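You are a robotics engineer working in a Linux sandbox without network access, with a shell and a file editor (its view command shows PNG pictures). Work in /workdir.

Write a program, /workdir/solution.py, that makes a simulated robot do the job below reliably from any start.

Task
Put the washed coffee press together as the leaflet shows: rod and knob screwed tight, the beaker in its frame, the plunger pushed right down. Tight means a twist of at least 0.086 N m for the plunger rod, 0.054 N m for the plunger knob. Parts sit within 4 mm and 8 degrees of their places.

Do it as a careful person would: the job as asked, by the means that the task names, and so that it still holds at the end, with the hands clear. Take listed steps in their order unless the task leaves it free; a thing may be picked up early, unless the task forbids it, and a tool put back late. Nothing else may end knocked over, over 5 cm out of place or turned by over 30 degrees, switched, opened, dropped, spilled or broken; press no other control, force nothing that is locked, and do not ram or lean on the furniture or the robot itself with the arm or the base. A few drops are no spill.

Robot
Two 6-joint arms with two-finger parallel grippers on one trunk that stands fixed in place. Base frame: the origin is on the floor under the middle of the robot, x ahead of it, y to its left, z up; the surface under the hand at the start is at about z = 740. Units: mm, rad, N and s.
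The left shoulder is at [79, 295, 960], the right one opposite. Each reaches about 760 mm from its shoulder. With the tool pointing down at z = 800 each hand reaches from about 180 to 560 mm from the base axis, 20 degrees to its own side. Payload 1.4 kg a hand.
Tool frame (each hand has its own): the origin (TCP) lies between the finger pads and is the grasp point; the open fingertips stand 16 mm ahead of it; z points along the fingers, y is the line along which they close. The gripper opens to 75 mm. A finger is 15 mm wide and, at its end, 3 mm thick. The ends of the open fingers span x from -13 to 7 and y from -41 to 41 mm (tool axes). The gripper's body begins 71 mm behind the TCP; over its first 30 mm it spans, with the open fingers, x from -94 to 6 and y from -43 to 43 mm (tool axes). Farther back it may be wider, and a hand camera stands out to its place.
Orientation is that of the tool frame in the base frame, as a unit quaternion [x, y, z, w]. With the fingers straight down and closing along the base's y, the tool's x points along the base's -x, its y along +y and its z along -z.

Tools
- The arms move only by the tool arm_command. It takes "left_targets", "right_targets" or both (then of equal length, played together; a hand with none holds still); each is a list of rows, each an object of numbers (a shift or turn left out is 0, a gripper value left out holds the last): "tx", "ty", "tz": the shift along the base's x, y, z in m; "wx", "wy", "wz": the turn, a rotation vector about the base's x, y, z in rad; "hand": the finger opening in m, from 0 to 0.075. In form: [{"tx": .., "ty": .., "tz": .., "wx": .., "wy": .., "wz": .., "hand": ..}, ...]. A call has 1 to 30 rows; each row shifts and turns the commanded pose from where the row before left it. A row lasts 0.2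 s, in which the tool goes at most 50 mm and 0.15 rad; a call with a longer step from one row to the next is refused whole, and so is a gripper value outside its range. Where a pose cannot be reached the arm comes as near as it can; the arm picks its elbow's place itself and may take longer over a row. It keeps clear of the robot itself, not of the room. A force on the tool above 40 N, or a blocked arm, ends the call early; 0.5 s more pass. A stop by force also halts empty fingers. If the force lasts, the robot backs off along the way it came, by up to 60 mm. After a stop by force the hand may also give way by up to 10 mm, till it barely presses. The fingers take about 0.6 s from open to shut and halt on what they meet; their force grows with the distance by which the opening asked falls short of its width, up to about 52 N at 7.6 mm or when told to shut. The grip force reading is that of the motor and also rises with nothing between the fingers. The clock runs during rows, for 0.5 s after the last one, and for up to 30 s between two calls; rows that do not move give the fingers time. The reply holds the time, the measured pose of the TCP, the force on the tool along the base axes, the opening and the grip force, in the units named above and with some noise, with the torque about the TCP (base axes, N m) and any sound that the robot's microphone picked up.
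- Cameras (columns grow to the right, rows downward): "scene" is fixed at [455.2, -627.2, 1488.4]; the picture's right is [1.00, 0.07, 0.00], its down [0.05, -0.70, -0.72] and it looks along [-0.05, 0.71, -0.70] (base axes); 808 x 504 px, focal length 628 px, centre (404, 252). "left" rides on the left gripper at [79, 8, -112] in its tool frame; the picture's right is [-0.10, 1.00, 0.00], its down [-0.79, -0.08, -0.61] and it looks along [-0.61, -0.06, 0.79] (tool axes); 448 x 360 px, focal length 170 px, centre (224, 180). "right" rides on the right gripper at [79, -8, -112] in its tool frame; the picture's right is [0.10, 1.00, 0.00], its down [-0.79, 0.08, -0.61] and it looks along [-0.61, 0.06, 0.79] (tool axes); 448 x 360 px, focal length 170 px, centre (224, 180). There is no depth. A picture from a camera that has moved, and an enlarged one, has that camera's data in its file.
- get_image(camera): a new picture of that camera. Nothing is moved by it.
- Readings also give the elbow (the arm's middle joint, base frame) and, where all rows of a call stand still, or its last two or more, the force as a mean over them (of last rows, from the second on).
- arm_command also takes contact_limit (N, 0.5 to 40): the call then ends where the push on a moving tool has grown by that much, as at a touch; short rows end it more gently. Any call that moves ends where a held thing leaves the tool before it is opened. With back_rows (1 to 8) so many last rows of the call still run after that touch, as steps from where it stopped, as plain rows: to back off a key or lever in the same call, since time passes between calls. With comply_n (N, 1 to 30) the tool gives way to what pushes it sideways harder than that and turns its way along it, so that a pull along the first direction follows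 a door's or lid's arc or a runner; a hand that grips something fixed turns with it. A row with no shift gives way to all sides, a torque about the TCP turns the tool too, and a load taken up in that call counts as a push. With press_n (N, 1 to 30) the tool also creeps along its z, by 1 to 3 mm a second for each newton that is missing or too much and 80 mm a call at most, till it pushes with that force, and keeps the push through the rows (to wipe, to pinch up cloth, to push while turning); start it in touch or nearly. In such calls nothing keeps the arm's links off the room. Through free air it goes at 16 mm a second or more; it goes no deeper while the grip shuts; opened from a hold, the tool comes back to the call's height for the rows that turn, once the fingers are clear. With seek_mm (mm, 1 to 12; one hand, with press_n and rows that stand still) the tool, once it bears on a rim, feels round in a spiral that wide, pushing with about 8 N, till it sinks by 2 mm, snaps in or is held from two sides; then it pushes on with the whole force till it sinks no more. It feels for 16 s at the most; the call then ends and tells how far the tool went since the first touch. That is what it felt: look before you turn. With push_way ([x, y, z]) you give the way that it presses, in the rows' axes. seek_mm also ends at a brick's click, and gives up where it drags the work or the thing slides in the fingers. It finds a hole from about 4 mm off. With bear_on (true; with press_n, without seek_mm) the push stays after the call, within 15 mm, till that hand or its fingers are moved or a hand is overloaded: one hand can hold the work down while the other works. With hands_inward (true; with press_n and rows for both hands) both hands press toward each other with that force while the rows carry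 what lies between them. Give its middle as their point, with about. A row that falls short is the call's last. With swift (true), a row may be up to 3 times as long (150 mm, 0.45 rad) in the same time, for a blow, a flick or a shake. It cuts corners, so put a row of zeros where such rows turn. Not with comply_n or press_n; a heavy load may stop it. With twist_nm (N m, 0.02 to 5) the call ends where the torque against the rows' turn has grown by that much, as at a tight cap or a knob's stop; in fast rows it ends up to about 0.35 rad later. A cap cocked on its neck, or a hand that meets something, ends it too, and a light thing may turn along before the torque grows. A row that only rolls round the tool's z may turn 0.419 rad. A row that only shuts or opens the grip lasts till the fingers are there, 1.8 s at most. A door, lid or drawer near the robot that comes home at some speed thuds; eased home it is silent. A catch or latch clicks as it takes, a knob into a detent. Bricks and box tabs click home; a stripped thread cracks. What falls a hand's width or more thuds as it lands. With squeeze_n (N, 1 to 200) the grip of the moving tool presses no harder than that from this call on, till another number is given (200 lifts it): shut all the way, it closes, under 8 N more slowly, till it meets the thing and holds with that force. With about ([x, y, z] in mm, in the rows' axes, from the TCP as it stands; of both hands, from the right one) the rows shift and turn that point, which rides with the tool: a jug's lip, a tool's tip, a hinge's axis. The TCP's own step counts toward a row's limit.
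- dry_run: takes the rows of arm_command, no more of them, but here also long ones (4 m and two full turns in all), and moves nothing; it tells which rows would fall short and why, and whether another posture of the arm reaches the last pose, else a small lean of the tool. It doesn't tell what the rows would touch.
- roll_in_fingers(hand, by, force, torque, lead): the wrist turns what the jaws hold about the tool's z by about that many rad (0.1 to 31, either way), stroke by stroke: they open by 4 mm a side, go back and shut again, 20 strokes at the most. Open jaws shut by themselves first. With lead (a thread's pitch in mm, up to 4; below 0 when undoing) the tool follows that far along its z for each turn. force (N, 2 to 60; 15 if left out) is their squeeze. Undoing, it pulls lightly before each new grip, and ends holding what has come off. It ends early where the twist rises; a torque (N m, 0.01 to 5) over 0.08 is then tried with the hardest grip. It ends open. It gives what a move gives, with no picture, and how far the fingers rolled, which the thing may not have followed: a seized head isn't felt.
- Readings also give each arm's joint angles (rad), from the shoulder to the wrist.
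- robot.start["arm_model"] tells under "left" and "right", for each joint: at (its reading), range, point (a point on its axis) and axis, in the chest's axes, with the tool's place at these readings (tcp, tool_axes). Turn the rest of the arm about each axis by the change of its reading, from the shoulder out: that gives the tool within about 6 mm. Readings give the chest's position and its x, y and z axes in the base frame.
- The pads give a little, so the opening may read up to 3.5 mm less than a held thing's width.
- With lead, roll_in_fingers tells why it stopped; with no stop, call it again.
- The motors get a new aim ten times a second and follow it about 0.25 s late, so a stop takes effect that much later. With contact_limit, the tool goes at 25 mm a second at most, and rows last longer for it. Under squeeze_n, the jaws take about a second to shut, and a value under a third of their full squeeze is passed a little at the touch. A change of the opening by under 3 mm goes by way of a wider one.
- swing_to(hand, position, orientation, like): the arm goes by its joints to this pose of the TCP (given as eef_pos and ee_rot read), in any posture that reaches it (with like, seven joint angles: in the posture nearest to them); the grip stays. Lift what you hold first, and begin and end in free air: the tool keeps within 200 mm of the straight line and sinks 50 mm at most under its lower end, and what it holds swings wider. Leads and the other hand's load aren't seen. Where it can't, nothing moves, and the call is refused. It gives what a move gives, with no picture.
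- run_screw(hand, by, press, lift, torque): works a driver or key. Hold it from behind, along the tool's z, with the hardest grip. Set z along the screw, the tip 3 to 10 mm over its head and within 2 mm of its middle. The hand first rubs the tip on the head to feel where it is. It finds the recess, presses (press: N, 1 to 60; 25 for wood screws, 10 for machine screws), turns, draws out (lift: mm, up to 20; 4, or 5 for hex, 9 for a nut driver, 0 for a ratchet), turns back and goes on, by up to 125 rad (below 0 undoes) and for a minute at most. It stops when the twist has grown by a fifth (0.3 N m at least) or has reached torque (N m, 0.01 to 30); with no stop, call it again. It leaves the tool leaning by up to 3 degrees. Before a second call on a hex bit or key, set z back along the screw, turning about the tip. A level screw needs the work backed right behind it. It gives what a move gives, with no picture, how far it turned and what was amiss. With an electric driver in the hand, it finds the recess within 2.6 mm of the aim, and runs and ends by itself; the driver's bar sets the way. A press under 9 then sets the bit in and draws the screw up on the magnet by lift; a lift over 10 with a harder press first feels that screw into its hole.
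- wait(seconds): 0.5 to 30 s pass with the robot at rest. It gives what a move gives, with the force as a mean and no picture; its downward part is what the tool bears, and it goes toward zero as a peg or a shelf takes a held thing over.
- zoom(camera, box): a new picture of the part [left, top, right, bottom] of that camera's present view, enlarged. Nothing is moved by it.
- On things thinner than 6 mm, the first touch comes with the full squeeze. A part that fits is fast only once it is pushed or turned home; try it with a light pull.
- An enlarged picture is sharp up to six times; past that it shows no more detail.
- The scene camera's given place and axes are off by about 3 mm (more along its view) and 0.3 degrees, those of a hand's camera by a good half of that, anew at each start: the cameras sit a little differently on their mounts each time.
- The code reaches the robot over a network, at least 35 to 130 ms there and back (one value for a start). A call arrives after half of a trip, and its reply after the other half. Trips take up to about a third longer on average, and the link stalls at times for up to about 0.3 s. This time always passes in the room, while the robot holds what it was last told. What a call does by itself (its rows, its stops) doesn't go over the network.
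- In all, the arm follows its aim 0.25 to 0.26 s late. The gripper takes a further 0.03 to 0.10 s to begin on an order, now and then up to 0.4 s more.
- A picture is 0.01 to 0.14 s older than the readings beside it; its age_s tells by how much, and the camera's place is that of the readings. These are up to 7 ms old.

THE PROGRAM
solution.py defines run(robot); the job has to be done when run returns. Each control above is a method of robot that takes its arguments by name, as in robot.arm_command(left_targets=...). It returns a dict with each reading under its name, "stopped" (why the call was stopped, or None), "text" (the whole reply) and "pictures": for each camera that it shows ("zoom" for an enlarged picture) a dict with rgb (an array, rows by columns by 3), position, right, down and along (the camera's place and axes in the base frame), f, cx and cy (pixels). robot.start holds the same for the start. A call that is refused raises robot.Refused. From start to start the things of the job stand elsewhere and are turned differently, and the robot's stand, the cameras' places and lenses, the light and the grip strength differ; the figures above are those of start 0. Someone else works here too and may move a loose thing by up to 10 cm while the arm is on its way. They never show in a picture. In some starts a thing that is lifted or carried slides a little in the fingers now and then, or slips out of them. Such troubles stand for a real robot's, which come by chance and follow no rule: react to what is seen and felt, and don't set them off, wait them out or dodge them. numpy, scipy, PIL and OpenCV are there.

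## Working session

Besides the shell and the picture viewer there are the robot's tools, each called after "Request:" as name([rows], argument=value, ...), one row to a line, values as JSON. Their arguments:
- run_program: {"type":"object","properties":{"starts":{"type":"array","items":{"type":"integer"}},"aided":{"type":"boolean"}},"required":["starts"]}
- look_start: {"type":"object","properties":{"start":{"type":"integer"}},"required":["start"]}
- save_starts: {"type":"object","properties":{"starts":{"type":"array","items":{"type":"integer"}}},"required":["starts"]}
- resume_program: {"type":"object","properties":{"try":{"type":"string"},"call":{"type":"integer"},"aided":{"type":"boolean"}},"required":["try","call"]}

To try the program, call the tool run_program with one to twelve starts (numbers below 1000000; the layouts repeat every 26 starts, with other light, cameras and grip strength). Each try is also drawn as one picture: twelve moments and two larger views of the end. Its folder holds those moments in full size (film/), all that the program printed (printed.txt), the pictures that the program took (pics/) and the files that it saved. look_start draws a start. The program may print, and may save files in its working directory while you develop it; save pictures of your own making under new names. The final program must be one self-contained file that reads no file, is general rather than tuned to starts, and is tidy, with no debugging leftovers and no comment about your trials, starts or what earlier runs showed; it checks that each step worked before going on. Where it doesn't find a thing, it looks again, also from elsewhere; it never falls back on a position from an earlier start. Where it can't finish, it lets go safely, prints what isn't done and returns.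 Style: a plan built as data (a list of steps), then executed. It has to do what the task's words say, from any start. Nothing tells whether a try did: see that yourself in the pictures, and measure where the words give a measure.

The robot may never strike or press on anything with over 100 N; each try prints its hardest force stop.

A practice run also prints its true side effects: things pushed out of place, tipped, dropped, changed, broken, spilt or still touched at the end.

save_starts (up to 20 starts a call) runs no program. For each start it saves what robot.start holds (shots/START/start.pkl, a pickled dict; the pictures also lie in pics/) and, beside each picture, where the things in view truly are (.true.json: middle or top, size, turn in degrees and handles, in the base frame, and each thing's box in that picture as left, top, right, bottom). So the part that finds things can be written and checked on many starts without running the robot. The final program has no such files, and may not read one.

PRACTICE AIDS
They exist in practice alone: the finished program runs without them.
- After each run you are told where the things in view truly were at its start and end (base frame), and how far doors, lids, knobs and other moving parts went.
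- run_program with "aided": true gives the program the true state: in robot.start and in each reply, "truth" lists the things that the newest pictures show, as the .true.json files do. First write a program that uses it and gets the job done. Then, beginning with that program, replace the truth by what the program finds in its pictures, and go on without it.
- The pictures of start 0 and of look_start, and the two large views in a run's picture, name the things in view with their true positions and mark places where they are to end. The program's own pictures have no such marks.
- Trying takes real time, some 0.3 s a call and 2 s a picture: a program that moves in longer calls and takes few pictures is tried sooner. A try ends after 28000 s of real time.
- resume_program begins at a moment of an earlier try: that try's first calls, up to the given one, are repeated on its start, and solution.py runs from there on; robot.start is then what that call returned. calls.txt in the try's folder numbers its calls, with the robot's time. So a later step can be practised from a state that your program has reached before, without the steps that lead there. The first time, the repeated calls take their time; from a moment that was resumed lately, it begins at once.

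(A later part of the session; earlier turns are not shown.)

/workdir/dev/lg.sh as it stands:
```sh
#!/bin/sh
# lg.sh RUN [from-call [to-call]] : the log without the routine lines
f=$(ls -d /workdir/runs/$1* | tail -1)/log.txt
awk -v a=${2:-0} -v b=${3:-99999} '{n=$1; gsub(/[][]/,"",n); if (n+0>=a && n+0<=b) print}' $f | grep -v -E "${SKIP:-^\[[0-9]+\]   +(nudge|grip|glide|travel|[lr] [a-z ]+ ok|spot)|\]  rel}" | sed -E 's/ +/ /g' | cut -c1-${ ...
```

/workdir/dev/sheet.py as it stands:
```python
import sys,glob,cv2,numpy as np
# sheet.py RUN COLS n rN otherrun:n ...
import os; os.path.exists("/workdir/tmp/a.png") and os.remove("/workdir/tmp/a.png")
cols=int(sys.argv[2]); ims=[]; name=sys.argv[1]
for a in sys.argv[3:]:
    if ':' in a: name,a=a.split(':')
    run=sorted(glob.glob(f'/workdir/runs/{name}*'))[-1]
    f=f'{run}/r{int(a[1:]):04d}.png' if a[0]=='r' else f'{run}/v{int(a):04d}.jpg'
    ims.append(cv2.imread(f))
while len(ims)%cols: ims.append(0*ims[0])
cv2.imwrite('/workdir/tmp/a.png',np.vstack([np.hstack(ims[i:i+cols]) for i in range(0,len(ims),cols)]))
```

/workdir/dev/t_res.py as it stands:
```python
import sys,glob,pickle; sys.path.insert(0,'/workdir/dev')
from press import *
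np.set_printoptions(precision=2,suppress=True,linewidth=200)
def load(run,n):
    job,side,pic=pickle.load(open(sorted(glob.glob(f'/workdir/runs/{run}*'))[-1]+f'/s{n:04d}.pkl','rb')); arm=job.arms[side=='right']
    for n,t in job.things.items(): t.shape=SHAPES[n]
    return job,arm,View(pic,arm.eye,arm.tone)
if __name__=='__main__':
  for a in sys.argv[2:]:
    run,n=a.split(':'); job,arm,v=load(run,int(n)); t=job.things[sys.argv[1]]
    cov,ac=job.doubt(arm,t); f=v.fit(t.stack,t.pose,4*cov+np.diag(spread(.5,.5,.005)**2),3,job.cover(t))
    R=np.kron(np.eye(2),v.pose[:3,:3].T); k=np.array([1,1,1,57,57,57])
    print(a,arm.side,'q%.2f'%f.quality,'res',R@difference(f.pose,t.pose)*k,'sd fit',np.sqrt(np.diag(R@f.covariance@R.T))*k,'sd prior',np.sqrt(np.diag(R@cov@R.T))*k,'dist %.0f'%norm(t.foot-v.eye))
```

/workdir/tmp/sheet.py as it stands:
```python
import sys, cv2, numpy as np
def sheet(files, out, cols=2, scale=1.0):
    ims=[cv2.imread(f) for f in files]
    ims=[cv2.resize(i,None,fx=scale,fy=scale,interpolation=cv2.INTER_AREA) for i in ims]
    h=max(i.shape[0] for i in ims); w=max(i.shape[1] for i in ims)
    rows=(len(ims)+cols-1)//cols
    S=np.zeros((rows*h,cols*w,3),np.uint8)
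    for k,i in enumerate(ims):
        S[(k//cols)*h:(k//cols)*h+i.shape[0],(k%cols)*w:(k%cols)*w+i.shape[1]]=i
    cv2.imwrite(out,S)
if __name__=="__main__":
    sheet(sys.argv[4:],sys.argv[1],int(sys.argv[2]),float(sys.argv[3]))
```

```bash
cd /workdir; dev/lg.sh 032_start2 130 215; ls runs/032_start2 | head -20; ls runs/032_start2 | grep ^v01
```

```text
[132] level spring plate True 3.3 [ 280.8 -120.1]
[132] STEP 4 set the rod on its thread t 281.6 21:49:26
[132] grasp rod left tilt 0.55 [-30.9 38.5 79.4 30.6 -0. 0. ]
[159] aligned 9.4
[162] inserted
[166] stroke 2.3 twist 0.09
[167] l cross NO q0.17 n344 s-1.0 sd3.9 
[167] TROUBLE the rod has come off the thread ['_run_module_as_main', '_run_code', '<module>', 'start_thread']
[167] RECOVER
[176] r cross NO q0.08 n151 s-1.0 sd3.3 
[177] r cross NO q0.06 n453 s-1.0 sd2.6 
[177] r lid NO - sd0.2 
[177] r frame NO - sd0.2 
[177] r beaker NO - sd0.2 
[180] r cross NO - sd3.3 
[180] r lid NO - sd2.2 
[180] r knob NO - sd2.4 
[181] r cross NO - sd2.6 
[181] r lid NO - sd0.5 
[181] r beaker NO - sd0.2 
[184] r cross NO - sd3.2 
[184] r knob NO - sd1.3 
[184] r frame NO - sd1.4 
[185] r cross NO - sd2.6 
[185] r lid NO - sd0.2 
[188] r cross NO - sd3.1 
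[188] r lid NO - sd2.0 
[188] r beaker NO - sd0.4 
[189] r cross NO - sd2.6 
[189] r lid NO - sd0.6 
[189] r knob NO - sd0.3 
[189] r frame NO - sd0.2 
[189] r beaker NO - sd0.4 
[192] r cross NO - sd3.1 
[192] r lid NO - sd2.0 
[192] r knob NO - sd1.9 
[193] r cross NO q0.05 n360 s-1.0 sd2.6 
[193] r lid NO - sd0.6 
[193] r beaker NO - sd0.2 
[196] r cross NO q0.08 n57 s-1.0 sd3.1 
[196] r frame NO - sd0.5 
[197] r cross NO q0.09 n451 s-1.0 sd2.6 
[197] r lid NO - sd0.2 
[197] r frame NO - sd0.3 
[197] r beaker NO - sd0.2 
[201] l cross NO q0.17 n413 s-1.0 sd3.1 
[204] r cross NO q0.10 n401 s-1.0 sd2.5 
[205] r cross NO q0.11 n398 s-1.0 sd2.5 
[206] l cross NO q0.14 n413 s-1.0 sd2.8 
[207] r cross NO q0.16 n401 s-1.0 sd3.9 
[208] l cross NO q0.22 n347 s-1.0 sd4.0 
[209] r cross NO q0.18 n401 s-1.0 sd4.9 
[210] l cross NO q0.47 n336 s13.7 sd5.0 
[210] TROUBLE lost sight of the cross plate ['<module>', 'start_thread', 'insert', 'align', 'watch']
[210] RECOVER
calls.txt
film
film.png
log.txt
pics
printed.txt
r0004.png
r0005.png
r0009.png
r0010.png
r0014.png
r0015.png
r0019.png
r0020.png
r0024.png
r0025.png
r0029.png
r0030.png
r0034.png
r0035.png
v0100.jpg
v0103.jpg
v0104.jpg
v0105.jpg
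v0107.jpg
v0108.jpg
v0111.jpg
v0112.jpg
v0116.jpg
v0117.jpg
v0120.jpg
v0121.jpg
v0123.jpg
v0124.jpg
v0126.jpg
v0127.jpg
v0131.jpg
v0132.jpg
v0137.jpg
v0139.jpg
v0147.jpg
v0150.jpg
v0151.jpg
v0152.jpg
v0154.jpg
v0155.jpg
v0158.jpg
v0159.jpg
v0161.jpg
v0162.jpg
v0167.jpg
v0176.jpg
v0177.jpg
v0180.jpg
v0181.jpg
v0184.jpg
v0185.jpg
v0188.jpg
v0189.jpg
v0192.jpg
v0193.jpg
v0196.jpg
v0197.jpg
```

```bash
cd /workdir; SKIP=nudge dev/lg.sh 032_start10 175 205;  SKIP=nudge dev/lg.sh 032_start2 148 170
```

```text
[176] travel r [315.8 -81.8 907.9] miss [ 0.8 -0.1 1.2 0.1 -0.2 -0.1]
[177] r frame NO - sd2.8 
[177] r cross NO q0.20 n402 s-1.0 sd2.5 
[177] r lid NO - sd2.4 
[178] r cross NO q0.21 n401 s-1.0 sd2.5 
[178] spot r []
[178] r rod ok q0.69 n79 s1.1 sd2.7 [-0.2 0.1 0.3]
[179] l cross ok q0.51 n335 s1.5 sd0.2 [0.1 0.1 0. ]
[179] l rod ok q0.75 n78 s0.6 sd0.6 [ 0.1 -0.2 -0.1]
[179] rel [-3.7 -0.8 25.6] lean [ 0.1 -0.7]
[180] glide l miss [ 1. 0. -0.8 0.1 0.1 0. ]
[181] r cross ok q0.54 n395 s1.3 sd1.1 [ 0. -0.1 0. ]
[181] r rod ok q0.68 n79 s0.9 sd1.5 [-0.7 0.2 -0.8]
[182] l cross ok q0.54 n345 s1.1 sd1.1 [ 0.1 0.1 -0. ]
[182] l rod ok q0.68 n77 s0.3 sd0.4 [ 0. -0. 0.]
[182] rel [ 1.2 -3.8 8.8] lean [ 0.1 -0.1]
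[189] r cross ok q0.54 n399 s0.9 sd0.2 [-0. -0. -0.]
[189] r rod ok q0.65 n77 s0.8 sd1.2 [-0.1 0.3 -0.2]
[190] l cross ok q0.54 n343 s1.1 sd0.8 [0. 0. 0.]
[190] l rod ok q0.68 n77 s0.3 sd0.4 [ 0. -0. 0.]
[190] rel [ 3.5 -2.7 9.2] lean [-0.1 0.3]
[190] aligned 9.2
[192] r cross ok q0.57 n336 s1.8 sd2.0 [-1.2 0.9 -0. ]
[192] r rod ok q0.69 n80 s0.8 sd2.5 [-0.2 -0.1 -0.5]
[193] l cross ok q0.54 n340 s1.8 sd1.0 [ 0.2 0.4 -0. ]
[193] l rod ok q0.62 n78 s0.3 sd0.8 [ 0. 0. -0.]
[193] rel [ 0.3 -0.4 -3.7] lean [-1.2 -1. ]
[193] inserted
[197] stroke 2.4 twist 0.08
[198] l cross NO q0.34 n330 s-1.0 sd4.6 
[198] spot l []
[198] l rod ok q0.73 n74 s0.6 sd1.4 [ 0.1 0.2 -0.2]
[198] rel [-9.6 -0.5 -3.7] lean [-0.6 -1.6]
[198] TROUBLE the rod has come off the thread ['_run_module_as_main', '_run_code', '<module>', 'start_thread']
[198] RECOVER
[200] glide l miss [-1.2 0.6 -0.1 0.1 0.2 -0. ]
[202] grip r 75.0 -> 75.1
[149] travel r [ 240.6 -228.7 908.2] miss [-0.8 1.3 0.7 0.4 -0.2 0. ]
[150] r knob ok q0.62 n90 s1.0 sd5.7 [ 0.2 0.4 -0. ]
[150] r cross ok q0.54 n400 s3.2 sd1.4 [ 1. 0.4 -0. ]
[151] r cross ok q0.55 n401 s1.0 sd0.2 [ 0.1 0.1 -0. ]
[151] r rod ok q0.72 n78 s0.7 sd2.1 [0.1 0.2 0. ]
[152] l cross ok q0.47 n404 s1.9 sd0.2 [-0. -0.1 0. ]
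[152] l rod ok q0.70 n81 s0.6 sd0.6 [ 0. 0. -0.]
[152] rel [-2.5 3.3 28.4] lean [-0. -0.4]
[153] glide l miss [-0.4 1.1 -1.6 0.2 0. 0.1]
[154] r cross ok q0.52 n397 s0.5 sd0.1 [-0. -0. -0.]
[154] r rod ok q0.68 n77 s1.0 sd1.4 [ 0.2 0.6 -0.5]
[155] l cross ok q0.46 n387 s1.2 sd1.3 [-0.1 -0.1 0. ]
[155] l rod ok q0.65 n80 s0.3 sd0.5 [ 0. -0. -0.]
[155] rel [ 2.6 -3.2 9.5] lean [0.1 0. ]
[158] r cross ok q0.53 n396 s0.9 sd0.1 [-0.1 -0.1 -0. ]
[158] r rod ok q0.68 n76 s0.9 sd0.7 [-0.2 0.2 -0.2]
[159] l cross ok q0.47 n386 s0.6 sd0.6 [ 0. -0. 0.]
[159] l rod ok q0.62 n80 s0.4 sd0.4 [-0. -0. -0.]
[159] rel [ 1.7 -3.6 9.4] lean [ 0.3 -0.1]
[159] aligned 9.4
[161] r cross ok q0.55 n337 s1.7 sd2.0 [-1.3 0.1 0. ]
[161] r rod ok q0.63 n78 s0.8 sd2.0 [-0.2 0.3 -0.5]
[162] l cross ok q0.51 n338 s2.1 sd1.1 [-0.1 -0.1 0. ]
[162] l rod ok q0.66 n83 s0.6 sd1.0 [-0. -0.1 0.1]
[162] rel [ 0.2 0.9 -3.6] lean [-1.1 -0.9]
[162] inserted
[166] stroke 2.3 twist 0.09
[167] l cross NO q0.17 n344 s-1.0 sd3.9 
[167] spot l []
[167] l rod ok q0.61 n88 s0.6 sd1.7 [ 0.1 -0. -0.1]
[167] rel [ 7. -5.9 -3.7] lean [0.7 0.7]
[167] TROUBLE the rod has come off the thread ['_run_module_as_main', '_run_code', '<module>', 'start_thread']
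[167] RECOVER
[169] glide l miss [-13.9 20. -2.5 4.9 3.3 0.1]
```

```bash
cd /workdir; python3 dev/sheet.py 032_start2 3 161 162 167 032_start10:192 193 198
```

```text
(no output)
```

View /workdir/tmp/a.png

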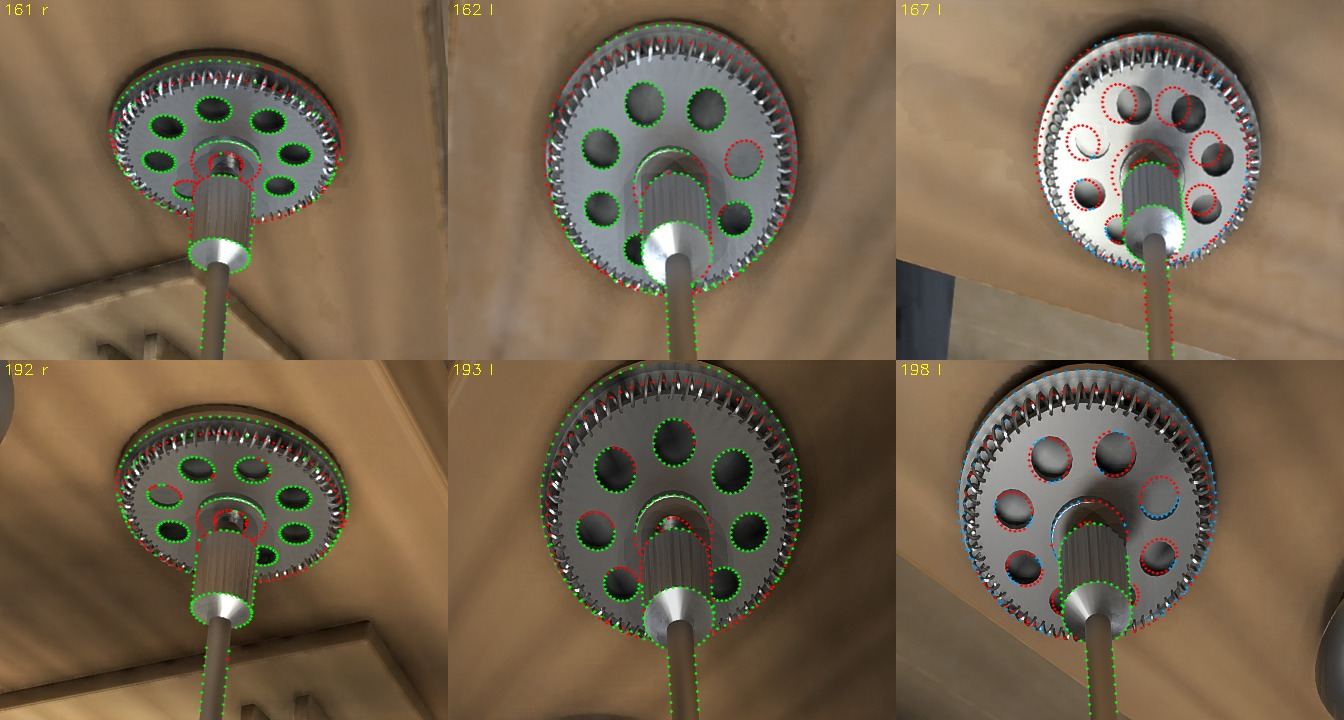

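```bash
cd /workdir; dev/lg.sh 032_start5 270 345; echo; SKIP=nudge dev/lg.sh 032_start5 296 320
```

```text
[273] r cross NO q0.30 n341 s-1.0 sd3.0 
[273] level rod True 6.9 [279.2 -74.7]
[273] STEP 6 slide the lid onto the rod t 585.3 21:55:08
[273] grasp lid right tilt 0.55 [ 8.1 44.4 92.6 17.3 18.9 34. ]
[293] l cross NO q0.47 n406 s4.7 sd1.2 
[295] r cross NO q0.56 n504 s5.6 sd0.3 
[298] r cross NO q0.55 n492 s4.7 sd1.0 
[310] aligned 9.1
[313] inserted
[314] slid to 47.8 -1.5
[318] level lid True 12.4 [285.2 -72.7]
[318] STEP 7 set the knob on its thread t 661.2 21:56:41
[318] grasp knob right tilt 0.26 [ 16.5 13.8 147.5 5.3 -6.5 -25.3]
[336] l knob NO - sd1.4 
[339] l knob NO - sd1.3 
[344] l knob NO - sd1.1 

[296] glide r miss [-0.6 1.3 -0.4 0.3 -0. 0.1]
[297] l cross ok q0.49 n390 s4.1 sd0.3 [ 0.2 0.5 -0. ]
[297] l lid ok q0.71 n106 s1.5 sd1.1 [-0.6 -0.3 -0.6]
[298] r cross NO q0.55 n492 s4.7 sd1.0 
[298] r lid ok q0.56 n131 s1.0 sd0.3 [ 0.1 0.1 -0. ]
[298] rel [ 1. -0.8 8.6] lean [0.4 0. ]
[303] l cross ok q0.51 n385 s3.1 sd0.3 [ 0.1 0.4 -0. ]
[303] l lid ok q0.70 n108 s1.7 sd0.9 [-0.5 0.1 -0.6]
[304] r cross ok q0.56 n496 s4.2 sd1.0 [ 0.3 -0.2 -0. ]
[304] r lid ok q0.57 n131 s1.1 sd0.3 [0.1 0.1 0. ]
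[304] rel [1. 1.8 9.3] lean [-0.1 0. ]
[309] l cross ok q0.51 n383 s3.5 sd0.2 [ 0.1 0.3 -0. ]
[309] l lid ok q0.68 n108 s1.5 sd0.7 [-0.2 0. -0.3]
[310] r cross ok q0.55 n494 s3.7 sd0.7 [ 0.2 -0.2 -0. ]
[310] r lid ok q0.56 n131 s1.1 sd0.2 [ 0. 0.1 -0. ]
[310] rel [1.4 1.1 9.1] lean [-0. 0.1]
[310] aligned 9.1
[312] l cross ok q0.49 n367 s3.0 sd2.0 [ 0.1 0.7 -0. ]
[312] l lid ok q0.69 n104 s1.5 sd1.2 [-0.5 0. -0.7]
[313] r cross ok q0.54 n474 s3.3 sd1.0 [ 0.2 -0.2 -0. ]
[313] r lid ok q0.54 n131 s1.1 sd0.5 [0.1 0.1 0. ]
[313] rel [-0.1 -0.5 -9.6] lean [ 2.5 -2.2]
[313] inserted
[314] slid to 47.8 -1.5
[316] grip r 36.4 -> 36.1
[317] glide r miss [-0.4 0.8 -0.9 -0.3 0.3 -0.1]
[318] r cross ok q0.43 n148 s0.9 sd3.2 [1.4 0.4 0. ]
[318] r lid ok q0.63 n143 s1.8 sd1.4 [-0.4 -0.4 0.4]
[318] level lid True 12.4 [285.2 -72.7]
[318] STEP 7 set the knob on its thread t 661.2 21:56:41
[318] grasp knob right tilt 0.26 [ 16.5 13.8 147.5 5.3 -6.5 -25.3]
```

```bash
cd /workdir; SKIP=nudge dev/lg.sh 032_start5 319 420 | head -150
```

```text
[321] travel r [ 286.3 -232.9 815.1] miss [ 0.9 0.7 0.9 0.2 -0.5 -0.1]
[322] grip r 52 -> 52.0
[323] r knob ok q0.68 n90 s1.3 sd2.0 [-0.3 -0. 0. ]
[324] glide r miss [ 2.4 0.6 0.5 0.1 -0.4 0.3]
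[325] r knob ok q0.61 n90 s0.8 sd1.7 [-0.1 -0. -0. ]
[326] glide r miss [ 0.8 -0.1 -0.1 -0.2 0.1 -0. ]
[328] grip r 0 -> 25.3
[329] glide r miss [-1.5 -0.7 -1.1 -0. 0.1 -0.1]
[331] travel r [283.9 -74.8 945.4] miss [-0.4 -0.2 -0.3 -0. 0.3 0.3]
[332] r knob ok q0.72 n62 s0.2 sd1.7 [-0.2 -0.2 -0.2]
[332] r cross ok q0.56 n282 s2.2 sd2.1 [-0.2 -0.3 0. ]
[334] travel l [ 192.2 16.7 1104.2] miss [-0.5 0.6 2.9 -0.2 -0.2 -0.4]
[335] l cross ok q0.46 n244 s1.2 sd2.5 [ 0.2 -0.1 0. ]
[336] l cross ok q0.51 n91 s0.7 sd0.3 [-0. -0.1 -0. ]
[336] l knob NO - sd1.4 
[337] r cross ok q0.55 n116 s2.1 sd0.2 [0.4 0.4 0. ]
[337] r knob ok q0.74 n63 s0.5 sd0.2 [-0.1 -0.2 0.2]
[337] rel [-0.3 -0.2 29.4] lean [-0.1 0.5]
[338] glide r miss [-1.1 0.4 -0.4 -0.4 0.3 0. ]
[339] l cross ok q0.52 n70 s3.3 sd0.2 [-0.1 0.1 0. ]
[339] l knob NO - sd1.3 
[340] r cross ok q0.60 n119 s1.6 sd1.3 [0.3 0.5 0. ]
[340] r knob ok q0.74 n63 s0.4 sd0.1 [-0.1 -0.1 0.1]
[340] rel [ 1.2 -0.7 8.7] lean [-0.2 0.3]
[344] l cross ok q0.52 n70 s2.4 sd0.2 [-0. 0.1 0. ]
[344] l knob NO - sd1.1 
[345] r cross ok q0.55 n117 s1.2 sd1.0 [0.2 0.1 0. ]
[345] r knob ok q0.72 n63 s0.3 sd0.1 [-0. -0. 0.1]
[345] rel [0.7 0.9 9.2] lean [-0.7 0.2]
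[347] l cross ok q0.52 n70 s2.1 sd0.2 [-0. 0. 0.]
[347] l knob NO - sd1.0 
[348] r cross ok q0.54 n108 s0.7 sd0.5 [ 0.1 0.1 -0. ]
[348] r knob ok q0.71 n63 s0.2 sd0.1 [-0. -0. 0.]
[348] rel [1.1 1. 9.3] lean [-0.7 0.4]
[348] aligned 9.3
[350] l cross ok q0.43 n51 s1.4 sd2.0 [ 1.6 0.6 -0. ]
[350] l knob NO - sd1.2 
[351] r cross ok q0.66 n76 s1.3 sd2.1 [-0.9 0.9 -0. ]
[351] r knob ok q0.71 n63 s0.2 sd0.6 [-0. -0. 0.]
[351] rel [-0.3 -1.4 -1. ] lean [ 0.6 -0.9]
[352] wiggle
[353] l cross ok q0.47 n54 s1.6 sd2.0 [ 1.8 0.4 -0. ]
[353] l knob NO - sd1.2 
[354] r cross ok q0.65 n79 s1.2 sd2.0 [ 1.1 -0.8 0. ]
[354] r knob ok q0.71 n63 s0.1 sd0.6 [-0. -0. 0.]
[354] rel [-0.9 -1.9 -1.2] lean [ 0.6 -0.6]
[355] glide r miss [ 1. 1.9 3.3 0.8 -0.7 0.1]
[356] l cross NO q0.44 n75 s8.4 sd0.7 
[356] l knob NO - sd1.2 
[357] r cross ok q0.54 n98 s1.4 sd1.3 [-0.1 -0.1 0. ]
[357] r knob ok q0.73 n63 s0.1 sd0.2 [-0. -0. 0.]
[357] rel [-2. -4. 9.3] lean [ 1.4 -1.2]
[358] glide r miss [ 0.6 0.1 2. 0.3 -0.5 -0.1]
[359] l cross NO q0.47 n69 s6.4 sd0.6 
[359] l knob NO - sd1.1 
[360] r cross NO q0.54 n106 s5.0 sd1.1 
[360] r knob ok q0.73 n63 s0.1 sd0.1 [ 0. 0. -0.]
[361] l cross ok q0.60 n213 s3.8 sd3.0 [ 5.2 -1.6 0. ]
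[361] l knob NO - sd1.0 
[362] r cross NO q0.57 n257 s7.9 sd1.1 
[362] r knob ok q0.75 n63 s0.4 sd0.1 [ 0. 0. -0.]
[362] rel [-4.7 2.6 6.9] lean [ 0.4 -0.6]
[363] glide r miss [-0.1 0.2 0.2 0.1 -0.1 -0. ]
[364] l cross NO q0.46 n71 s7.3 sd0.3 
[364] l knob NO - sd1.0 
[365] r cross NO q0.53 n117 s6.0 sd1.2 
[365] r knob ok q0.73 n63 s0.1 sd0.1 [-0. -0. 0.]
[366] l cross NO q0.60 n238 s4.8 sd3.0 
[366] spot l []
[366] l knob NO - sd1.0 
[367] r cross NO q0.60 n253 s6.4 sd3.2 
[367] spot r []
[367] r knob ok q0.75 n63 s0.4 sd0.1 [ 0. 0. -0.]
[368] l cross ok q0.60 n238 s4.4 sd4.3 [ 7.9 -1.8 0. ]
[368] l knob NO - sd1.0 
[369] r cross NO q0.59 n252 s9.3 sd1.2 
[369] r knob ok q0.74 n63 s0.3 sd0.1 [ 0. 0. -0.]
[369] rel [-6.7 3. 8.7] lean [ 0.2 -0.1]
[370] glide r miss [ 0.4 1.3 2.8 0.4 -0.5 -0. ]
[371] l cross NO q0.49 n71 s4.9 sd0.3 
[371] l knob NO - sd1.1 
[372] r cross ok q0.54 n108 s2.5 sd1.4 [0.4 0.5 0. ]
[372] r knob ok q0.74 n63 s0.1 sd0.1 [-0. -0. 0.]
[372] rel [-0.9 -2.1 4.8] lean [ 0.7 -0.7]
[379] l cross NO q0.48 n71 s10.6 sd0.3 
[379] l knob NO - sd1.0 
[380] r cross NO q0.54 n107 s4.6 sd1.1 
[380] r knob ok q0.73 n63 s0.1 sd0.1 [-0. -0. 0.]
[381] l cross ok q0.59 n273 s4.0 sd3.0 [7.2 1.3 0. ]
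[381] l knob NO - sd1.0 
[382] r cross NO q0.58 n255 s7.2 sd1.2 
[382] r knob ok q0.76 n63 s0.3 sd0.1 [ 0. 0. -0.]
[382] rel [-6.2 -0.4 5.6] lean [ 0.1 -0.3]
[383] glide r miss [ 0.4 1.3 2.6 0.5 -0.4 -0.1]
[384] l cross NO q0.48 n72 s7.8 sd0.3 
[384] l knob NO - sd1.1 
[385] r cross ok q0.51 n108 s2.5 sd1.3 [0.3 0.4 0. ]
[385] r knob ok q0.73 n63 s0.2 sd0.1 [-0. -0. 0.]
[385] rel [-0.9 -1.9 5. ] lean [ 0.8 -0.7]
[391] l cross NO q0.30 n69 s-1.0 sd0.3 
[391] l knob NO - sd0.9 
[392] r cross NO q0.55 n104 s4.8 sd1.0 
[392] r knob ok q0.73 n63 s0.1 sd0.1 [-0. -0. 0.]
[393] l cross NO q0.56 n299 s4.5 sd3.0 
[393] spot l []
[393] l knob NO - sd0.9 
[394] r cross NO q0.60 n254 s4.8 sd3.1 
[394] spot r []
[394] r knob ok q0.76 n63 s0.4 sd0.1 [ 0. 0. -0.]
[395] l cross ok q0.57 n299 s4.0 sd4.3 [8.9 2. 0. ]
[395] l knob NO - sd0.9 
[396] r cross NO q0.58 n255 s8.3 sd1.1 
[396] r knob ok q0.76 n62 s0.3 sd0.1 [ 0. 0. -0.]
[396] rel [-8. -1.2 5.6] lean [ 0.3 -0.4]
[397] glide r miss [ 0.9 0.9 0.3 0.1 -0.2 -0.2]
[398] l cross NO q0.44 n76 s10.0 sd0.3 
[398] l knob NO - sd1.0 
[399] r cross NO q0.57 n110 s5.1 sd1.3 
[399] r knob ok q0.69 n61 s0.2 sd0.1 [-0. -0. 0.]
[400] l cross NO q0.55 n330 s5.1 sd3.0 
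[400] spot l []
[400] l knob NO - sd1.0 
[401] r cross NO q0.61 n253 s6.3 sd3.2 
[401] spot r []
[401] r knob ok q0.72 n61 s0.3 sd0.1 [ 0. 0. -0.]
[402] l cross NO q0.55 n329 s4.7 sd4.3 
[402] spot l []
[402] l knob NO - sd1.0 
[403] r cross NO q0.61 n252 s6.2 sd4.4 
[403] spot r []
[403] r knob ok q0.71 n63 s0.3 sd0.0 [ 0. 0. -0.]
[403] TROUBLE lost sight of the cross plate ['<module>', 'start_thread', 'insert', 'align', 'watch']
[403] RECOVER
[405] grip l 41.7 -> 41.8
[407] glide r miss [-0.8 -0.9 3.8 0.4 -0.5 -0. ]
[410] travel l [ 310. 140. 1010.] miss [ 2.9 1.5 -0.1 0.1 -0.3 0.5]
[411] l cross NO q0.10 n364 s-1.0 sd5.6 
[411] l frame ok q0.70 n156 s0.7 sd2.6 [-0. -0. -0.]
[411] l beaker ok q0.56 n117 s1.0 sd0.9 [ 0. 0. -0.]
[411] spot l [('frame', 512, -94, 1.0)]
[412] l cross NO - sd5.3 
[412] l frame NO - sd0.3 
[412] l beaker NO - sd0.5 
[412] spot l []
[412] spot l []
[414] travel l [ 340. 200. 1010.] miss [ 1.6 2.2 -4.6 0.3 0.6 0.6]
[415] l cross NO q0.13 n325 s-1.0 sd5.6 
[415] l frame ok q0.68 n239 s1.4 sd3.0 [-0. 0. -0.]
[415] l beaker ok q0.46 n324 s2.7 sd1.0 [-0. -0. 0.]
[415] spot l [('frame', 512, -94, 2.0)]
```

```bash
cd /workdir; python3 dev/sheet.py 032_start5 3 295 297 298 347 348 350 351 353 354 356 361 362
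```

```text
(no output)
```

View /workdir/tmp/a.png

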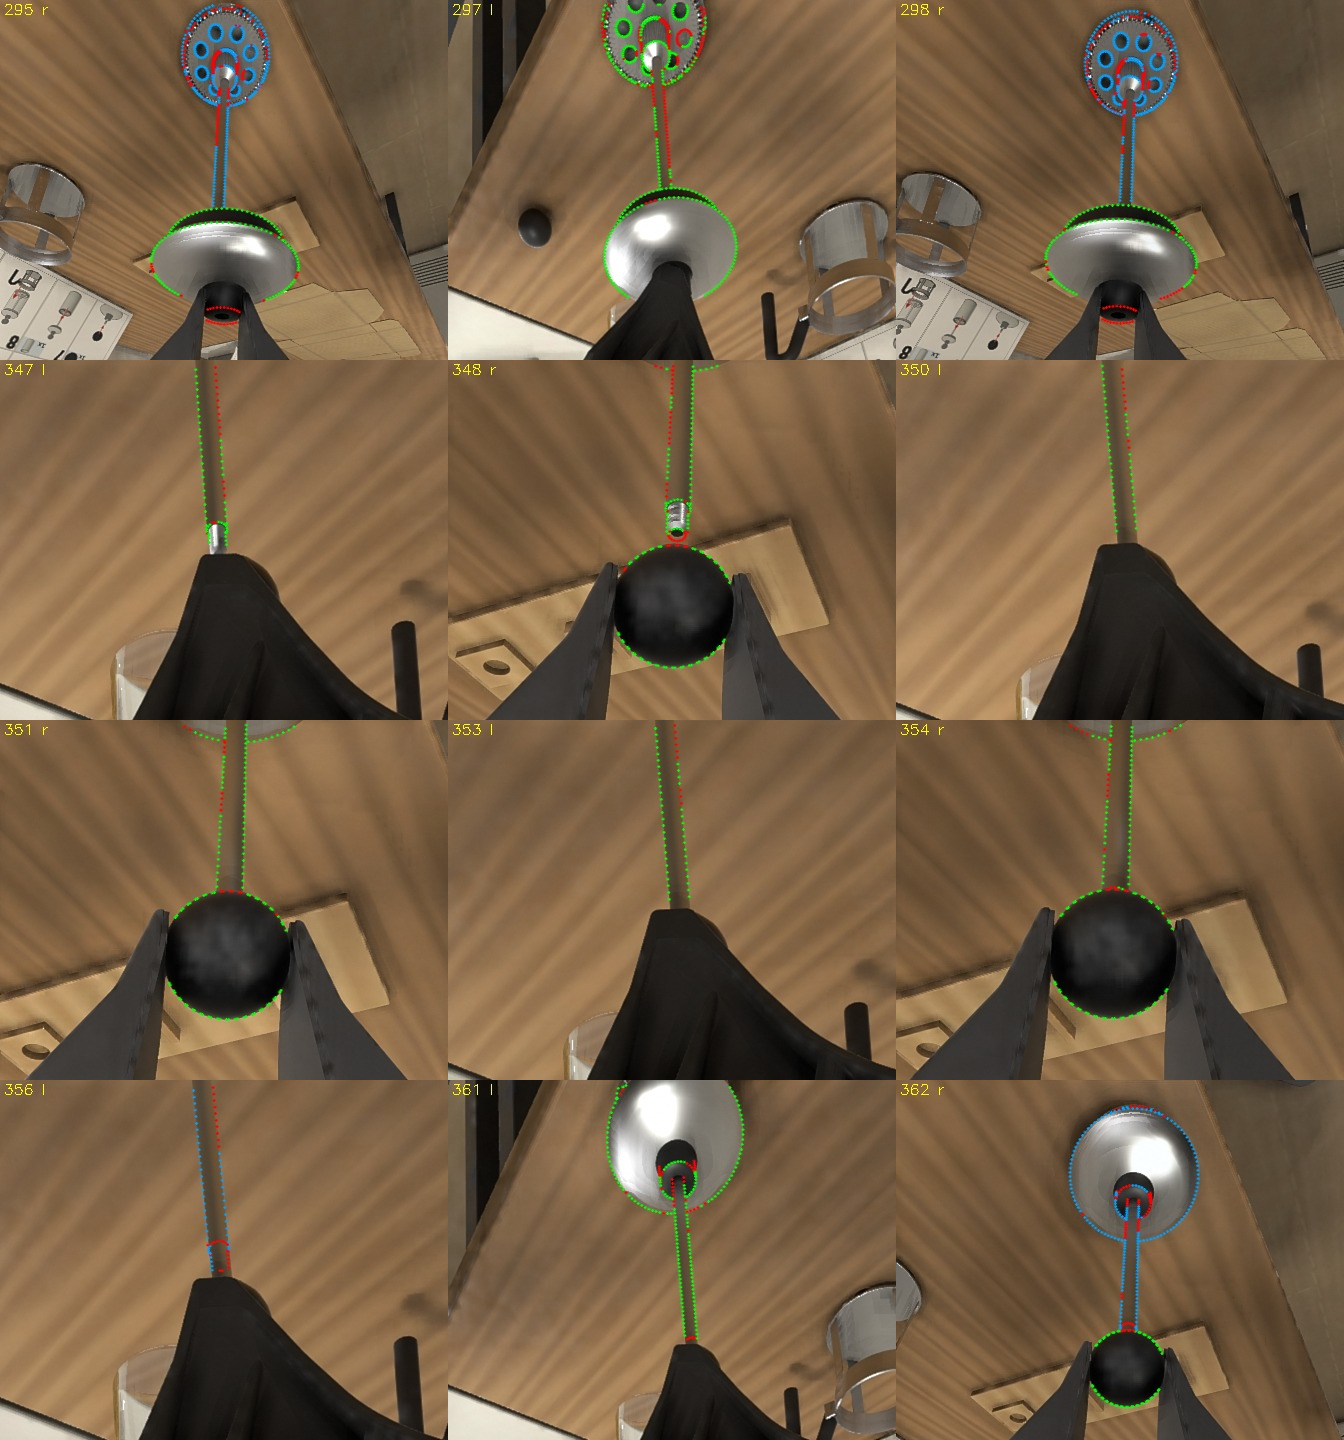

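```bash
cd /workdir; python3 dev/t_res.py "cross plate" 032_start5:293 032_start5:294 032_start5:295 032_start5:297 032_start5:298 2>&1 | cut -c1-260; SKIP=nudge dev/lg.sh 032_start5 268 296;  dev/lg.sh 032_start3 330 400 | head -60
```

```text
032_start5:293 left q0.47 res [ 1.47  4.32  0.5  -0.56 -3.62  0.72] sd fit [0.08 1.17 1.22 0.36 0.3  0.09] sd prior [2.5  2.12 2.17 0.32 0.37 0.31] dist 468
032_start5:294 left q0.52 res [ 2.24  1.93 -2.14 -0.22 -2.81  0.8 ] sd fit [0.1  1.47 1.53 0.47 0.4  0.12] sd prior [1.35 0.73 1.29 0.19 0.29 0.28] dist 468
032_start5:295 right q0.57 res [ 0.42  0.06 -1.23  0.24  3.35 -0.91] sd fit [0.09 0.66 0.81 0.56 0.35 0.15] sd prior [0.22 0.43 0.51 0.21 0.3  0.26] dist 288
032_start5:297 left q0.50 res [ 0.44  1.53 -1.49 -0.19 -3.03  0.58] sd fit [0.09 1.4  1.47 0.44 0.39 0.13] sd prior [0.28 0.62 0.7  0.18 0.26 0.23] dist 468
032_start5:298 right q0.55 res [ 0.67 -0.07 -0.89  0.43  3.53 -0.92] sd fit [0.09 0.59 0.76 0.53 0.35 0.15] sd prior [0.83 0.8  0.77 0.24 0.31 0.28] dist 272
[268] stroke 3.0 twist 0.28
[269] grip l 24 -> 23.7
[271] glide l miss [ 0.5 -0.4 1.2 -0.1 -0.2 0. ]
[272] l cross ok q0.42 n343 s3.2 sd2.9 [ 2.3 -3.6 0. ]
[272] l rod ok q0.67 n81 s1.3 sd1.5 [ 0.5 0. -0.4]
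[273] r cross NO q0.30 n341 s-1.0 sd3.0 
[273] spot r []
[273] r rod ok q0.67 n105 s1.7 sd2.7 [-0.7 1.4 0.3]
[273] level rod True 6.9 [279.2 -74.7]
[273] STEP 6 slide the lid onto the rod t 585.3 21:55:08
[273] grasp lid right tilt 0.55 [ 8.1 44.4 92.6 17.3 18.9 34. ]
[276] travel r [ 546. -261.4 834.7] miss [-0. 1. -3.9 -0.2 0.2 0.3]
[277] grip r 44 -> 44.0
[278] r lid ok q0.56 n169 s2.6 sd2.6 [ 1.2 0.8 -0. ]
[279] glide r miss [-1.2 0.2 -3.3 -0.1 0.3 -0. ]
[280] r lid ok q0.52 n167 s2.7 sd1.7 [ 0.6 0.3 -0. ]
[281] glide r miss [-1. 1. -1.3 -0.1 0.4 -0. ]
[285] grip r 0 -> 17.1
[286] glide r miss [ 4.4 0.7 12.8 0.2 -1.6 0. ]
[289] travel r [277.3 -77.8 945.3] miss [ 1.5 -0.9 2. 0.1 -0.6 -0.5]
[290] r lid ok q0.57 n131 s0.9 sd1.9 [0.6 0.9 0.3]
[290] r cross ok q0.57 n509 s3.2 sd2.0 [ 1.2 -0.4 0. ]
[292] travel l [ 189.6 15.7 1104.2] miss [-0.1 1.9 4.8 -0.7 -0.7 -0.4]
[293] l knob ok q0.60 n90 s1.3 sd3.3 [-0. 0. 0.]
[293] l cross NO q0.47 n406 s4.7 sd1.2 
[294] l cross ok q0.52 n401 s3.6 sd1.2 [ 1.1 1. -0. ]
[294] l lid ok q0.66 n110 s2.6 sd1.3 [ 0.4 0.8 -1.5]
[295] r cross NO q0.56 n504 s5.6 sd0.3 
[295] r lid ok q0.57 n131 s1.2 sd0.4 [0.2 0.1 0. ]
[295] rel [-3.8 2.1 26.3] lean [ 0.1 -0.2]
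[296] glide r miss [-0.6 1.3 -0.4 0.3 -0. 0.1]
[331] l knob NO - sd0.9 
[338] l knob NO - sd0.9 
[346] l knob NO - sd0.9 
[351] l knob NO - sd0.9 
[355] l knob NO - sd0.8 
[363] l knob NO - sd1.0 
[371] l knob NO - sd0.9 
[374] l knob NO - sd0.8 
[382] l knob NO - sd0.9 
[387] l knob NO - sd0.9 
[393] TROUBLE could not line the knob up ['_run_module_as_main', '_run_code', '<module>', 'start_thread', 'insert', 'align']
[393] RECOVER
```

```bash
cd /workdir; SKIP=nudge dev/lg.sh 032_start6 440 560 | head -150
```

```text
[440] stroke 3.0 twist 0.22
[441] grip r 44.4 -> 43.8
[443] glide r miss [-0.1 1.2 1.4 -0.1 0.1 0. ]
[444] r cross ok q0.56 n234 s2.0 sd2.6 [ 3.1 -2.7 0. ]
[444] r knob ok q0.70 n90 s0.6 sd1.6 [-0.1 -0.3 -1. ]
[444] level knob True 147.0 [306.2 -67.7]
[444] STEP 9 push the plunger right down in the beaker t 838.2 22:00:40
[444] grasp plunger right tilt 0.55 [ 43.4 -1.6 126.6 23.4 -0. 0. ]
[446] travel r [304.3 -69.5 959.8] miss [-0.8 3.8 1.6 0.6 0.1 0.4]
[447] grip r 52 -> 51.8
[448] r plunge ok q0.56 n297 s1.1 sd1.8 [ 0.1 -0.4 -0. ]
[449] glide r miss [-1.1 0.2 -1.9 0.1 -0. 0.2]
[450] r plunge ok q0.52 n364 s1.2 sd1.5 [-0.1 -0.1 -0. ]
[451] glide r miss [-0.1 -1.4 -0.8 -0.4 -0.1 -0.1]
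[453] grip r 0 -> 24.6
[454] glide r miss [-0.4 0.7 0.1 -0.2 0.3 0. ]
[456] travel r [ 474.9 -318.3 1053.6] miss [ 0.6 2.1 4.2 0.4 -0.7 -0.9]
[457] r plunge ok q0.59 n342 s1.3 sd3.5 [ 1.1 -0.4 1.2]
[457] r beaker ok q0.66 n88 s2.5 sd2.3 [-0.3 0.6 -0. ]
[459] travel l [ 437.7 -156.4 1038.8] miss [ 2.4 2. -2. 0.1 0. 0.3]
[460] l beaker ok q0.56 n263 s3.0 sd3.1 [ 0.3 -0.7 -0. ]
[461] l beaker ok q0.59 n188 s1.8 sd0.3 [ 0.1 -0.3 -0. ]
[461] l plunge ok q0.36 n249 s3.8 sd1.5 [-0.5 -0.7 3.6]
[462] r beaker ok q0.57 n90 s2.1 sd0.5 [ 0.1 0.1 -0. ]
[462] r plunge ok q0.53 n194 s0.7 sd0.2 [ 0. -0.1 -0. ]
[462] rel [ 0.9 -2.3 32.8] lean [0.3 1.8]
[463] glide r miss [ 0.4 0.3 -4.1 0.2 0.5 -0.1]
[464] l beaker ok q0.59 n153 s2.1 sd0.3 [ 0.1 -0.2 -0. ]
[464] l plunge ok q0.34 n250 s1.9 sd1.1 [ 0.3 -0.7 1. ]
[465] r beaker ok q0.52 n118 s1.2 sd1.0 [ 0.1 -0. -0. ]
[465] r plunge ok q0.52 n194 s0.6 sd0.2 [ 0. -0. -0.]
[465] rel [ 2.8 -1.7 14.3] lean [0.2 0.5]
[471] l beaker ok q0.60 n154 s3.5 sd0.3 [ 0.1 -0.2 -0. ]
[471] l plunge ok q0.34 n258 s1.6 sd0.9 [ 0.3 0.7 -0.1]
[472] r beaker ok q0.52 n110 s2.2 sd0.9 [ 0.1 0.1 -0. ]
[472] r plunge ok q0.52 n193 s0.5 sd0.2 [ 0. -0. -0.]
[472] rel [ 3.8 1.2 14.2] lean [-0.4 0.5]
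[477] l beaker ok q0.59 n154 s4.2 sd0.3 [ 0. -0.2 -0. ]
[477] l plunge ok q0.35 n257 s1.3 sd0.9 [-0.1 0.5 -0.2]
[478] r beaker ok q0.52 n114 s2.2 sd0.8 [ 0.1 0.1 -0. ]
[478] r plunge ok q0.52 n193 s0.5 sd0.2 [ 0. -0. -0.]
[478] rel [ 3.2 0.5 14.1] lean [-0.3 0.4]
[478] aligned 14.1
[480] l beaker ok q0.48 n138 s2.0 sd2.0 [-0.8 1.3 -0. ]
[480] l plunge ok q0.40 n293 s1.2 sd2.7 [ 0.2 -0.6 0.8]
[481] r beaker ok q0.48 n138 s2.2 sd1.1 [-0. -0.4 -0. ]
[481] r plunge ok q0.53 n219 s0.6 sd0.8 [ 0. -0. 0.1]
[481] rel [-0.8 0.3 -4.8] lean [-0.6 -2.6]
[481] inserted
[482] slid to 1.0 11.1
[484] grip r 44.4 -> 44.5
[485] glide r miss [-0.5 0.7 0.4 -0. -0.2 0.1]
[486] l beaker ok q0.51 n212 s3.4 sd3.3 [-1.7 -1.8 -0. ]
[486] l plunge ok q0.34 n100 s1.8 sd2.1 [ 0. -0.1 -3.5]
[487] r beaker ok q0.52 n210 s1.8 sd1.6 [-0.4 0.1 -0. ]
[487] r plunge NO q0.30 n90 s-1.0 sd0.9 
[487] level plunger True -0.4 [ 449.5 -320.4]
[490] travel l [ 423.9 -208.9 980. ] miss [-0.8 -2. -0.6 0.2 -0.2 -0.7]
[491] l beaker ok q0.47 n222 s3.2 sd3.0 [ 0.3 0.4 -0. ]
[491] l plunge NO q0.31 n106 s-1.0 sd2.2 
[491] spot l []
[492] r beaker ok q0.64 n261 s1.2 sd2.4 [-0.5 -1. -0. ]
[492] r plunge NO q0.29 n94 s-1.0 sd1.9 
[492] level plunger False 3.0 [ 449.3 -321. ]
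[495] travel r [ 403.2 -311. 966.2] miss [-0.1 2.3 2.4 0.5 -0.5 0.2]
[496] r beaker ok q0.58 n234 s1.7 sd2.7 [-1.9 1.1 0. ]
[496] r plunge ok q0.32 n100 s1.2 sd2.0 [ 0.2 0. -2.6]
[496] level plunger True 0.4 [ 447.6 -319.9]
[496] TROUBLE the plunger is not seen to be down on the beaker ['_run_module_as_main', '_run_code', '<module>', 'sink_plunger', 'confirm']
[496] RECOVER
[498] grip l 42.7 -> 42.5
[500] grip r 62.5 -> 62.5
[503] travel l [ 310. 140. 1010.] miss [-1.1 0.6 4.2 -0.3 -0.5 -0.5]
[504] l frame ok q0.73 n213 s1.3 sd2.6 [-0. -0.1 0. ]
[504] l beaker ok q0.60 n101 s2.0 sd1.7 [1.6 0.5 0. ]
[504] spot l [('frame', 474, -105, 1.1)]
[505] l frame NO - sd0.2 
[505] l beaker NO - sd0.6 
[505] spot l []
[505] spot l []
[508] travel r [ 310. -140. 1010.] miss [-2. -1.4 2.6 0.5 0.1 -0.4]
[509] r frame ok q0.68 n238 s1.1 sd2.1 [ 0.1 0. -0. ]
[509] r beaker ok q0.52 n366 s1.7 sd1.2 [0.6 0.1 0. ]
[509] spot r [('frame', 475, -105, 2.1)]
[509] spot r []
[510] r frame ok q0.67 n216 s0.7 sd0.2 [ 0. 0. -0.]
[510] r beaker NO - sd0.3 
[510] spot r [('frame', 475, -105, 3.0)]
[510] spot r []
[513] travel l [ 340. 200. 1010.] miss [ 0.8 -0.9 -1.8 -0. -0.1 -0.1]
[514] l frame ok q0.70 n241 s1.9 sd2.9 [-0. -0. -0.]
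[514] l beaker ok q0.48 n367 s1.2 sd1.1 [ 0.1 -0.1 0. ]
[514] spot l [('frame', 475, -105, 4.1)]
[514] spot l []
[515] l frame NO - sd0.2 
[515] l beaker NO - sd0.3 
[515] spot l []
[515] spot l []
[518] travel r [ 340. -200. 1010.] miss [ 0.9 2.6 -0.9 0.1 0.1 0.1]
[519] r frame ok q0.66 n68 s0.4 sd2.3 [-0. -0. 0.]
[519] r beaker ok q0.60 n306 s2.5 sd1.0 [-0. -0.3 0. ]
[519] spot r []
[519] spot r [('beaker', 450, -320, 0.7)]
[520] r frame ok q0.71 n222 s0.8 sd0.5 [ 0. 0. -0.]
[520] r beaker NO - sd0.2 
[520] spot r [('frame', 474, -105, 5.1)]
[521] r beaker ok q0.57 n208 s0.9 sd2.0 [-1.5 0.3 -0. ]
[521] r plunge ok q0.37 n100 s0.8 sd2.0 [-0.1 0. -1.5]
[521] level plunger True 1.5 [ 448.5 -319.2]
[521] STEP 10 stand the beaker in its frame t 971.8 22:03:49
[521] grasp beaker left tilt 1.15 [-57.9 76.2 40.3 -2.4 -0. -0. ]
[525] travel l [ 415.4 -266.5 829.2] miss [ 2.9 3. -8.5 0.9 -0. 0.5]
[526] grip l 75.0 -> 74.9
[527] l beaker ok q0.55 n316 s4.0 sd2.4 [ 0.9 -1. -0.1]
[528] glide l miss [-1.8 0.9 -8.6 0.6 0.6 -0. ]
[529] l beaker ok q0.51 n282 s3.1 sd2.1 [ 0.5 -0.8 -0.1]
[530] glide l miss [-0.9 -0. -3.7 0.3 0.3 -0.1]
[533] grip l 0 -> 66.7
[534] glide l miss [-0.2 0.7 9.2 0.1 0. 0. ]
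[537] travel l [469.6 -99.8 933.7] miss [-2.2 4. -5.9 1.1 1.3 0.9]
[538] l beaker NO q0.28 n166 s-1.0 sd2.0 
[538] l frame NO q0.19 n30 s-1.0 sd2.2 
[538] spot l []
[540] travel r [ 336.2 -200. 992.6] miss [ 0.2 0.3 -1.6 0.1 0.3 0.2]
[541] r frame NO q0.14 n219 s-1.0 sd2.3 
[542] r frame NO q0.15 n164 s-1.0 sd2.3 
[542] spot r []
[542] r beaker NO q0.37 n95 s-1.0 sd5.0 
[543] l frame NO q0.15 n32 s-1.0 sd2.2 
[543] spot l []
[543] l beaker NO q0.26 n94 s-1.0 sd2.0 
[544] r frame NO q0.21 n214 s-1.0 sd3.6 
[544] spot r []
[544] r beaker NO q0.38 n288 s-1.0 sd10.6 
[545] l frame NO q0.20 n30 s-1.0 sd3.6 
[545] spot l []
[545] l beaker NO q0.29 n167 s-1.0 sd9.5 
[546] r frame NO q0.24 n210 s-1.0 sd4.6 
[546] spot r []
[546] r beaker NO q0.36 n298 s-1.0 sd14.1 
[547] l frame NO q0.20 n30 s-1.0 sd4.7 
[547] spot l []
[547] l beaker NO q0.29 n168 s-1.0 sd13.3 
[547] TROUBLE lost sight of the beaker ['<module>', 'stack', 'insert', 'align', 'watch']
[547] RECOVER
[549] glide l miss [-2.2 1.7 -2.6 0.5 0.6 -0. ]
[551] grip r 75.0 -> 74.7
[554] travel r [ 310. -140. 1010.] miss [-0.6 0.7 -0.6 0.1 0.2 -0.2]
[555] r frame NO q0.24 n240 s-1.0 sd5.5 
[555] spot r []
```

```bash
cd /workdir; python3 dev/sheet.py 032_start5 3 r272 r273 r290 r293 r318 r335; SKIP='nudge|grip|glide' dev/lg.sh 032_start5 160 272 | grep -E "stroke|level|NO|rel|inser" | tr '\n' ';' | cut -c1-2500; python3 dev/t_res.py "cross plate" 032_start5:290 032_start5:318 032_start5:332 032_start5:335 | cut -c1-200
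```

```text
[160] stroke 2.3 twist 0.05;[161] l cross NO q0.32 n344 s-1.0 sd3.8 ;[161] rel [-2.6 -3.6 -5.8] lean [ 0.1 -0.6];[169] level rod True 12.7 [290. -70.4];[172] level rod True 12.9 [289.3 -68.7];[176] stroke 3.0 twist 0.09;[179] level rod True 12.6 [288.1 -68. ];[182] stroke 3.0 twist 0.08;[185] level rod True 12.3 [287.2 -68.3];[188] stroke 3.0 twist 0.06;[191] level rod True 11.7 [285.9 -67.5];[196] stroke 3.0 twist 0.10;[199] level rod True 11.4 [285. -67.2];[202] stroke 3.0 twist 0.11;[205] level rod True 10.9 [284.1 -67.3];[208] stroke 3.0 twist 0.10;[211] level rod True 10.5 [283.3 -67.6];[214] stroke 3.0 twist 0.05;[217] level rod True 10.0 [282.6 -67.4];[220] stroke 3.0 twist 0.14;[223] level rod True 9.5 [281.9 -67.8];[226] stroke 3.0 twist 0.07;[229] level rod True 9.1 [281. -67.9];[232] stroke 3.0 twist 0.08;[235] level rod True 8.4 [280.3 -67.6];[238] stroke 3.0 twist 0.15;[241] level rod True 7.8 [279.8 -67.5];[244] stroke 3.0 twist 0.13;[247] level rod True 6.9 [279.2 -68.3];[250] stroke 3.0 twist 0.19;[253] level rod True 6.7 [278.7 -69.8];[256] stroke 3.0 twist 0.17;[259] level rod True 7.2 [277.4 -70.7];[262] stroke 3.0 twist 0.18;[265] level rod True 6.7 [277.3 -72.4];[268] stroke 3.0 twist 0.28;
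032_start5:290 right q0.57 res [-1.89  2.37  0.48  0.34  2.24 -0.56] sd fit [0.09 0.68 0.83 0.57 0.35 0.15] sd prior [2.03 1.57 1.86 0.32 0.37 0.3 ] dist 288
032_start5:318 right q0.43 res [-0.11  0.21  1.3   0.43  0.1   0.41] sd fit [ 0.29  2.2   1.72  1.49 26.67 10.01] sd prior [3.28 1.81 3.2  0.31 0.34 0.3 ] dist 277
032_start5:332 right q0.54 res [-0.12  2.77 -1.27 -0.09  0.14  0.23] sd fit [ 0.15  0.45  0.59  1.1  22.66 17.25] sd prior [1.72 1.88 1.74 0.31 0.33 0.31] dist 311
032_start5:335 left q0.46 res [ 0.43  2.88  0.75 -0.67  0.02  0.12] sd fit [ 0.12  0.82  0.87  1.75 27.97  5.17] sd prior [2.53 1.98 2.08 0.29 0.34 0.3 ] dist 469
```

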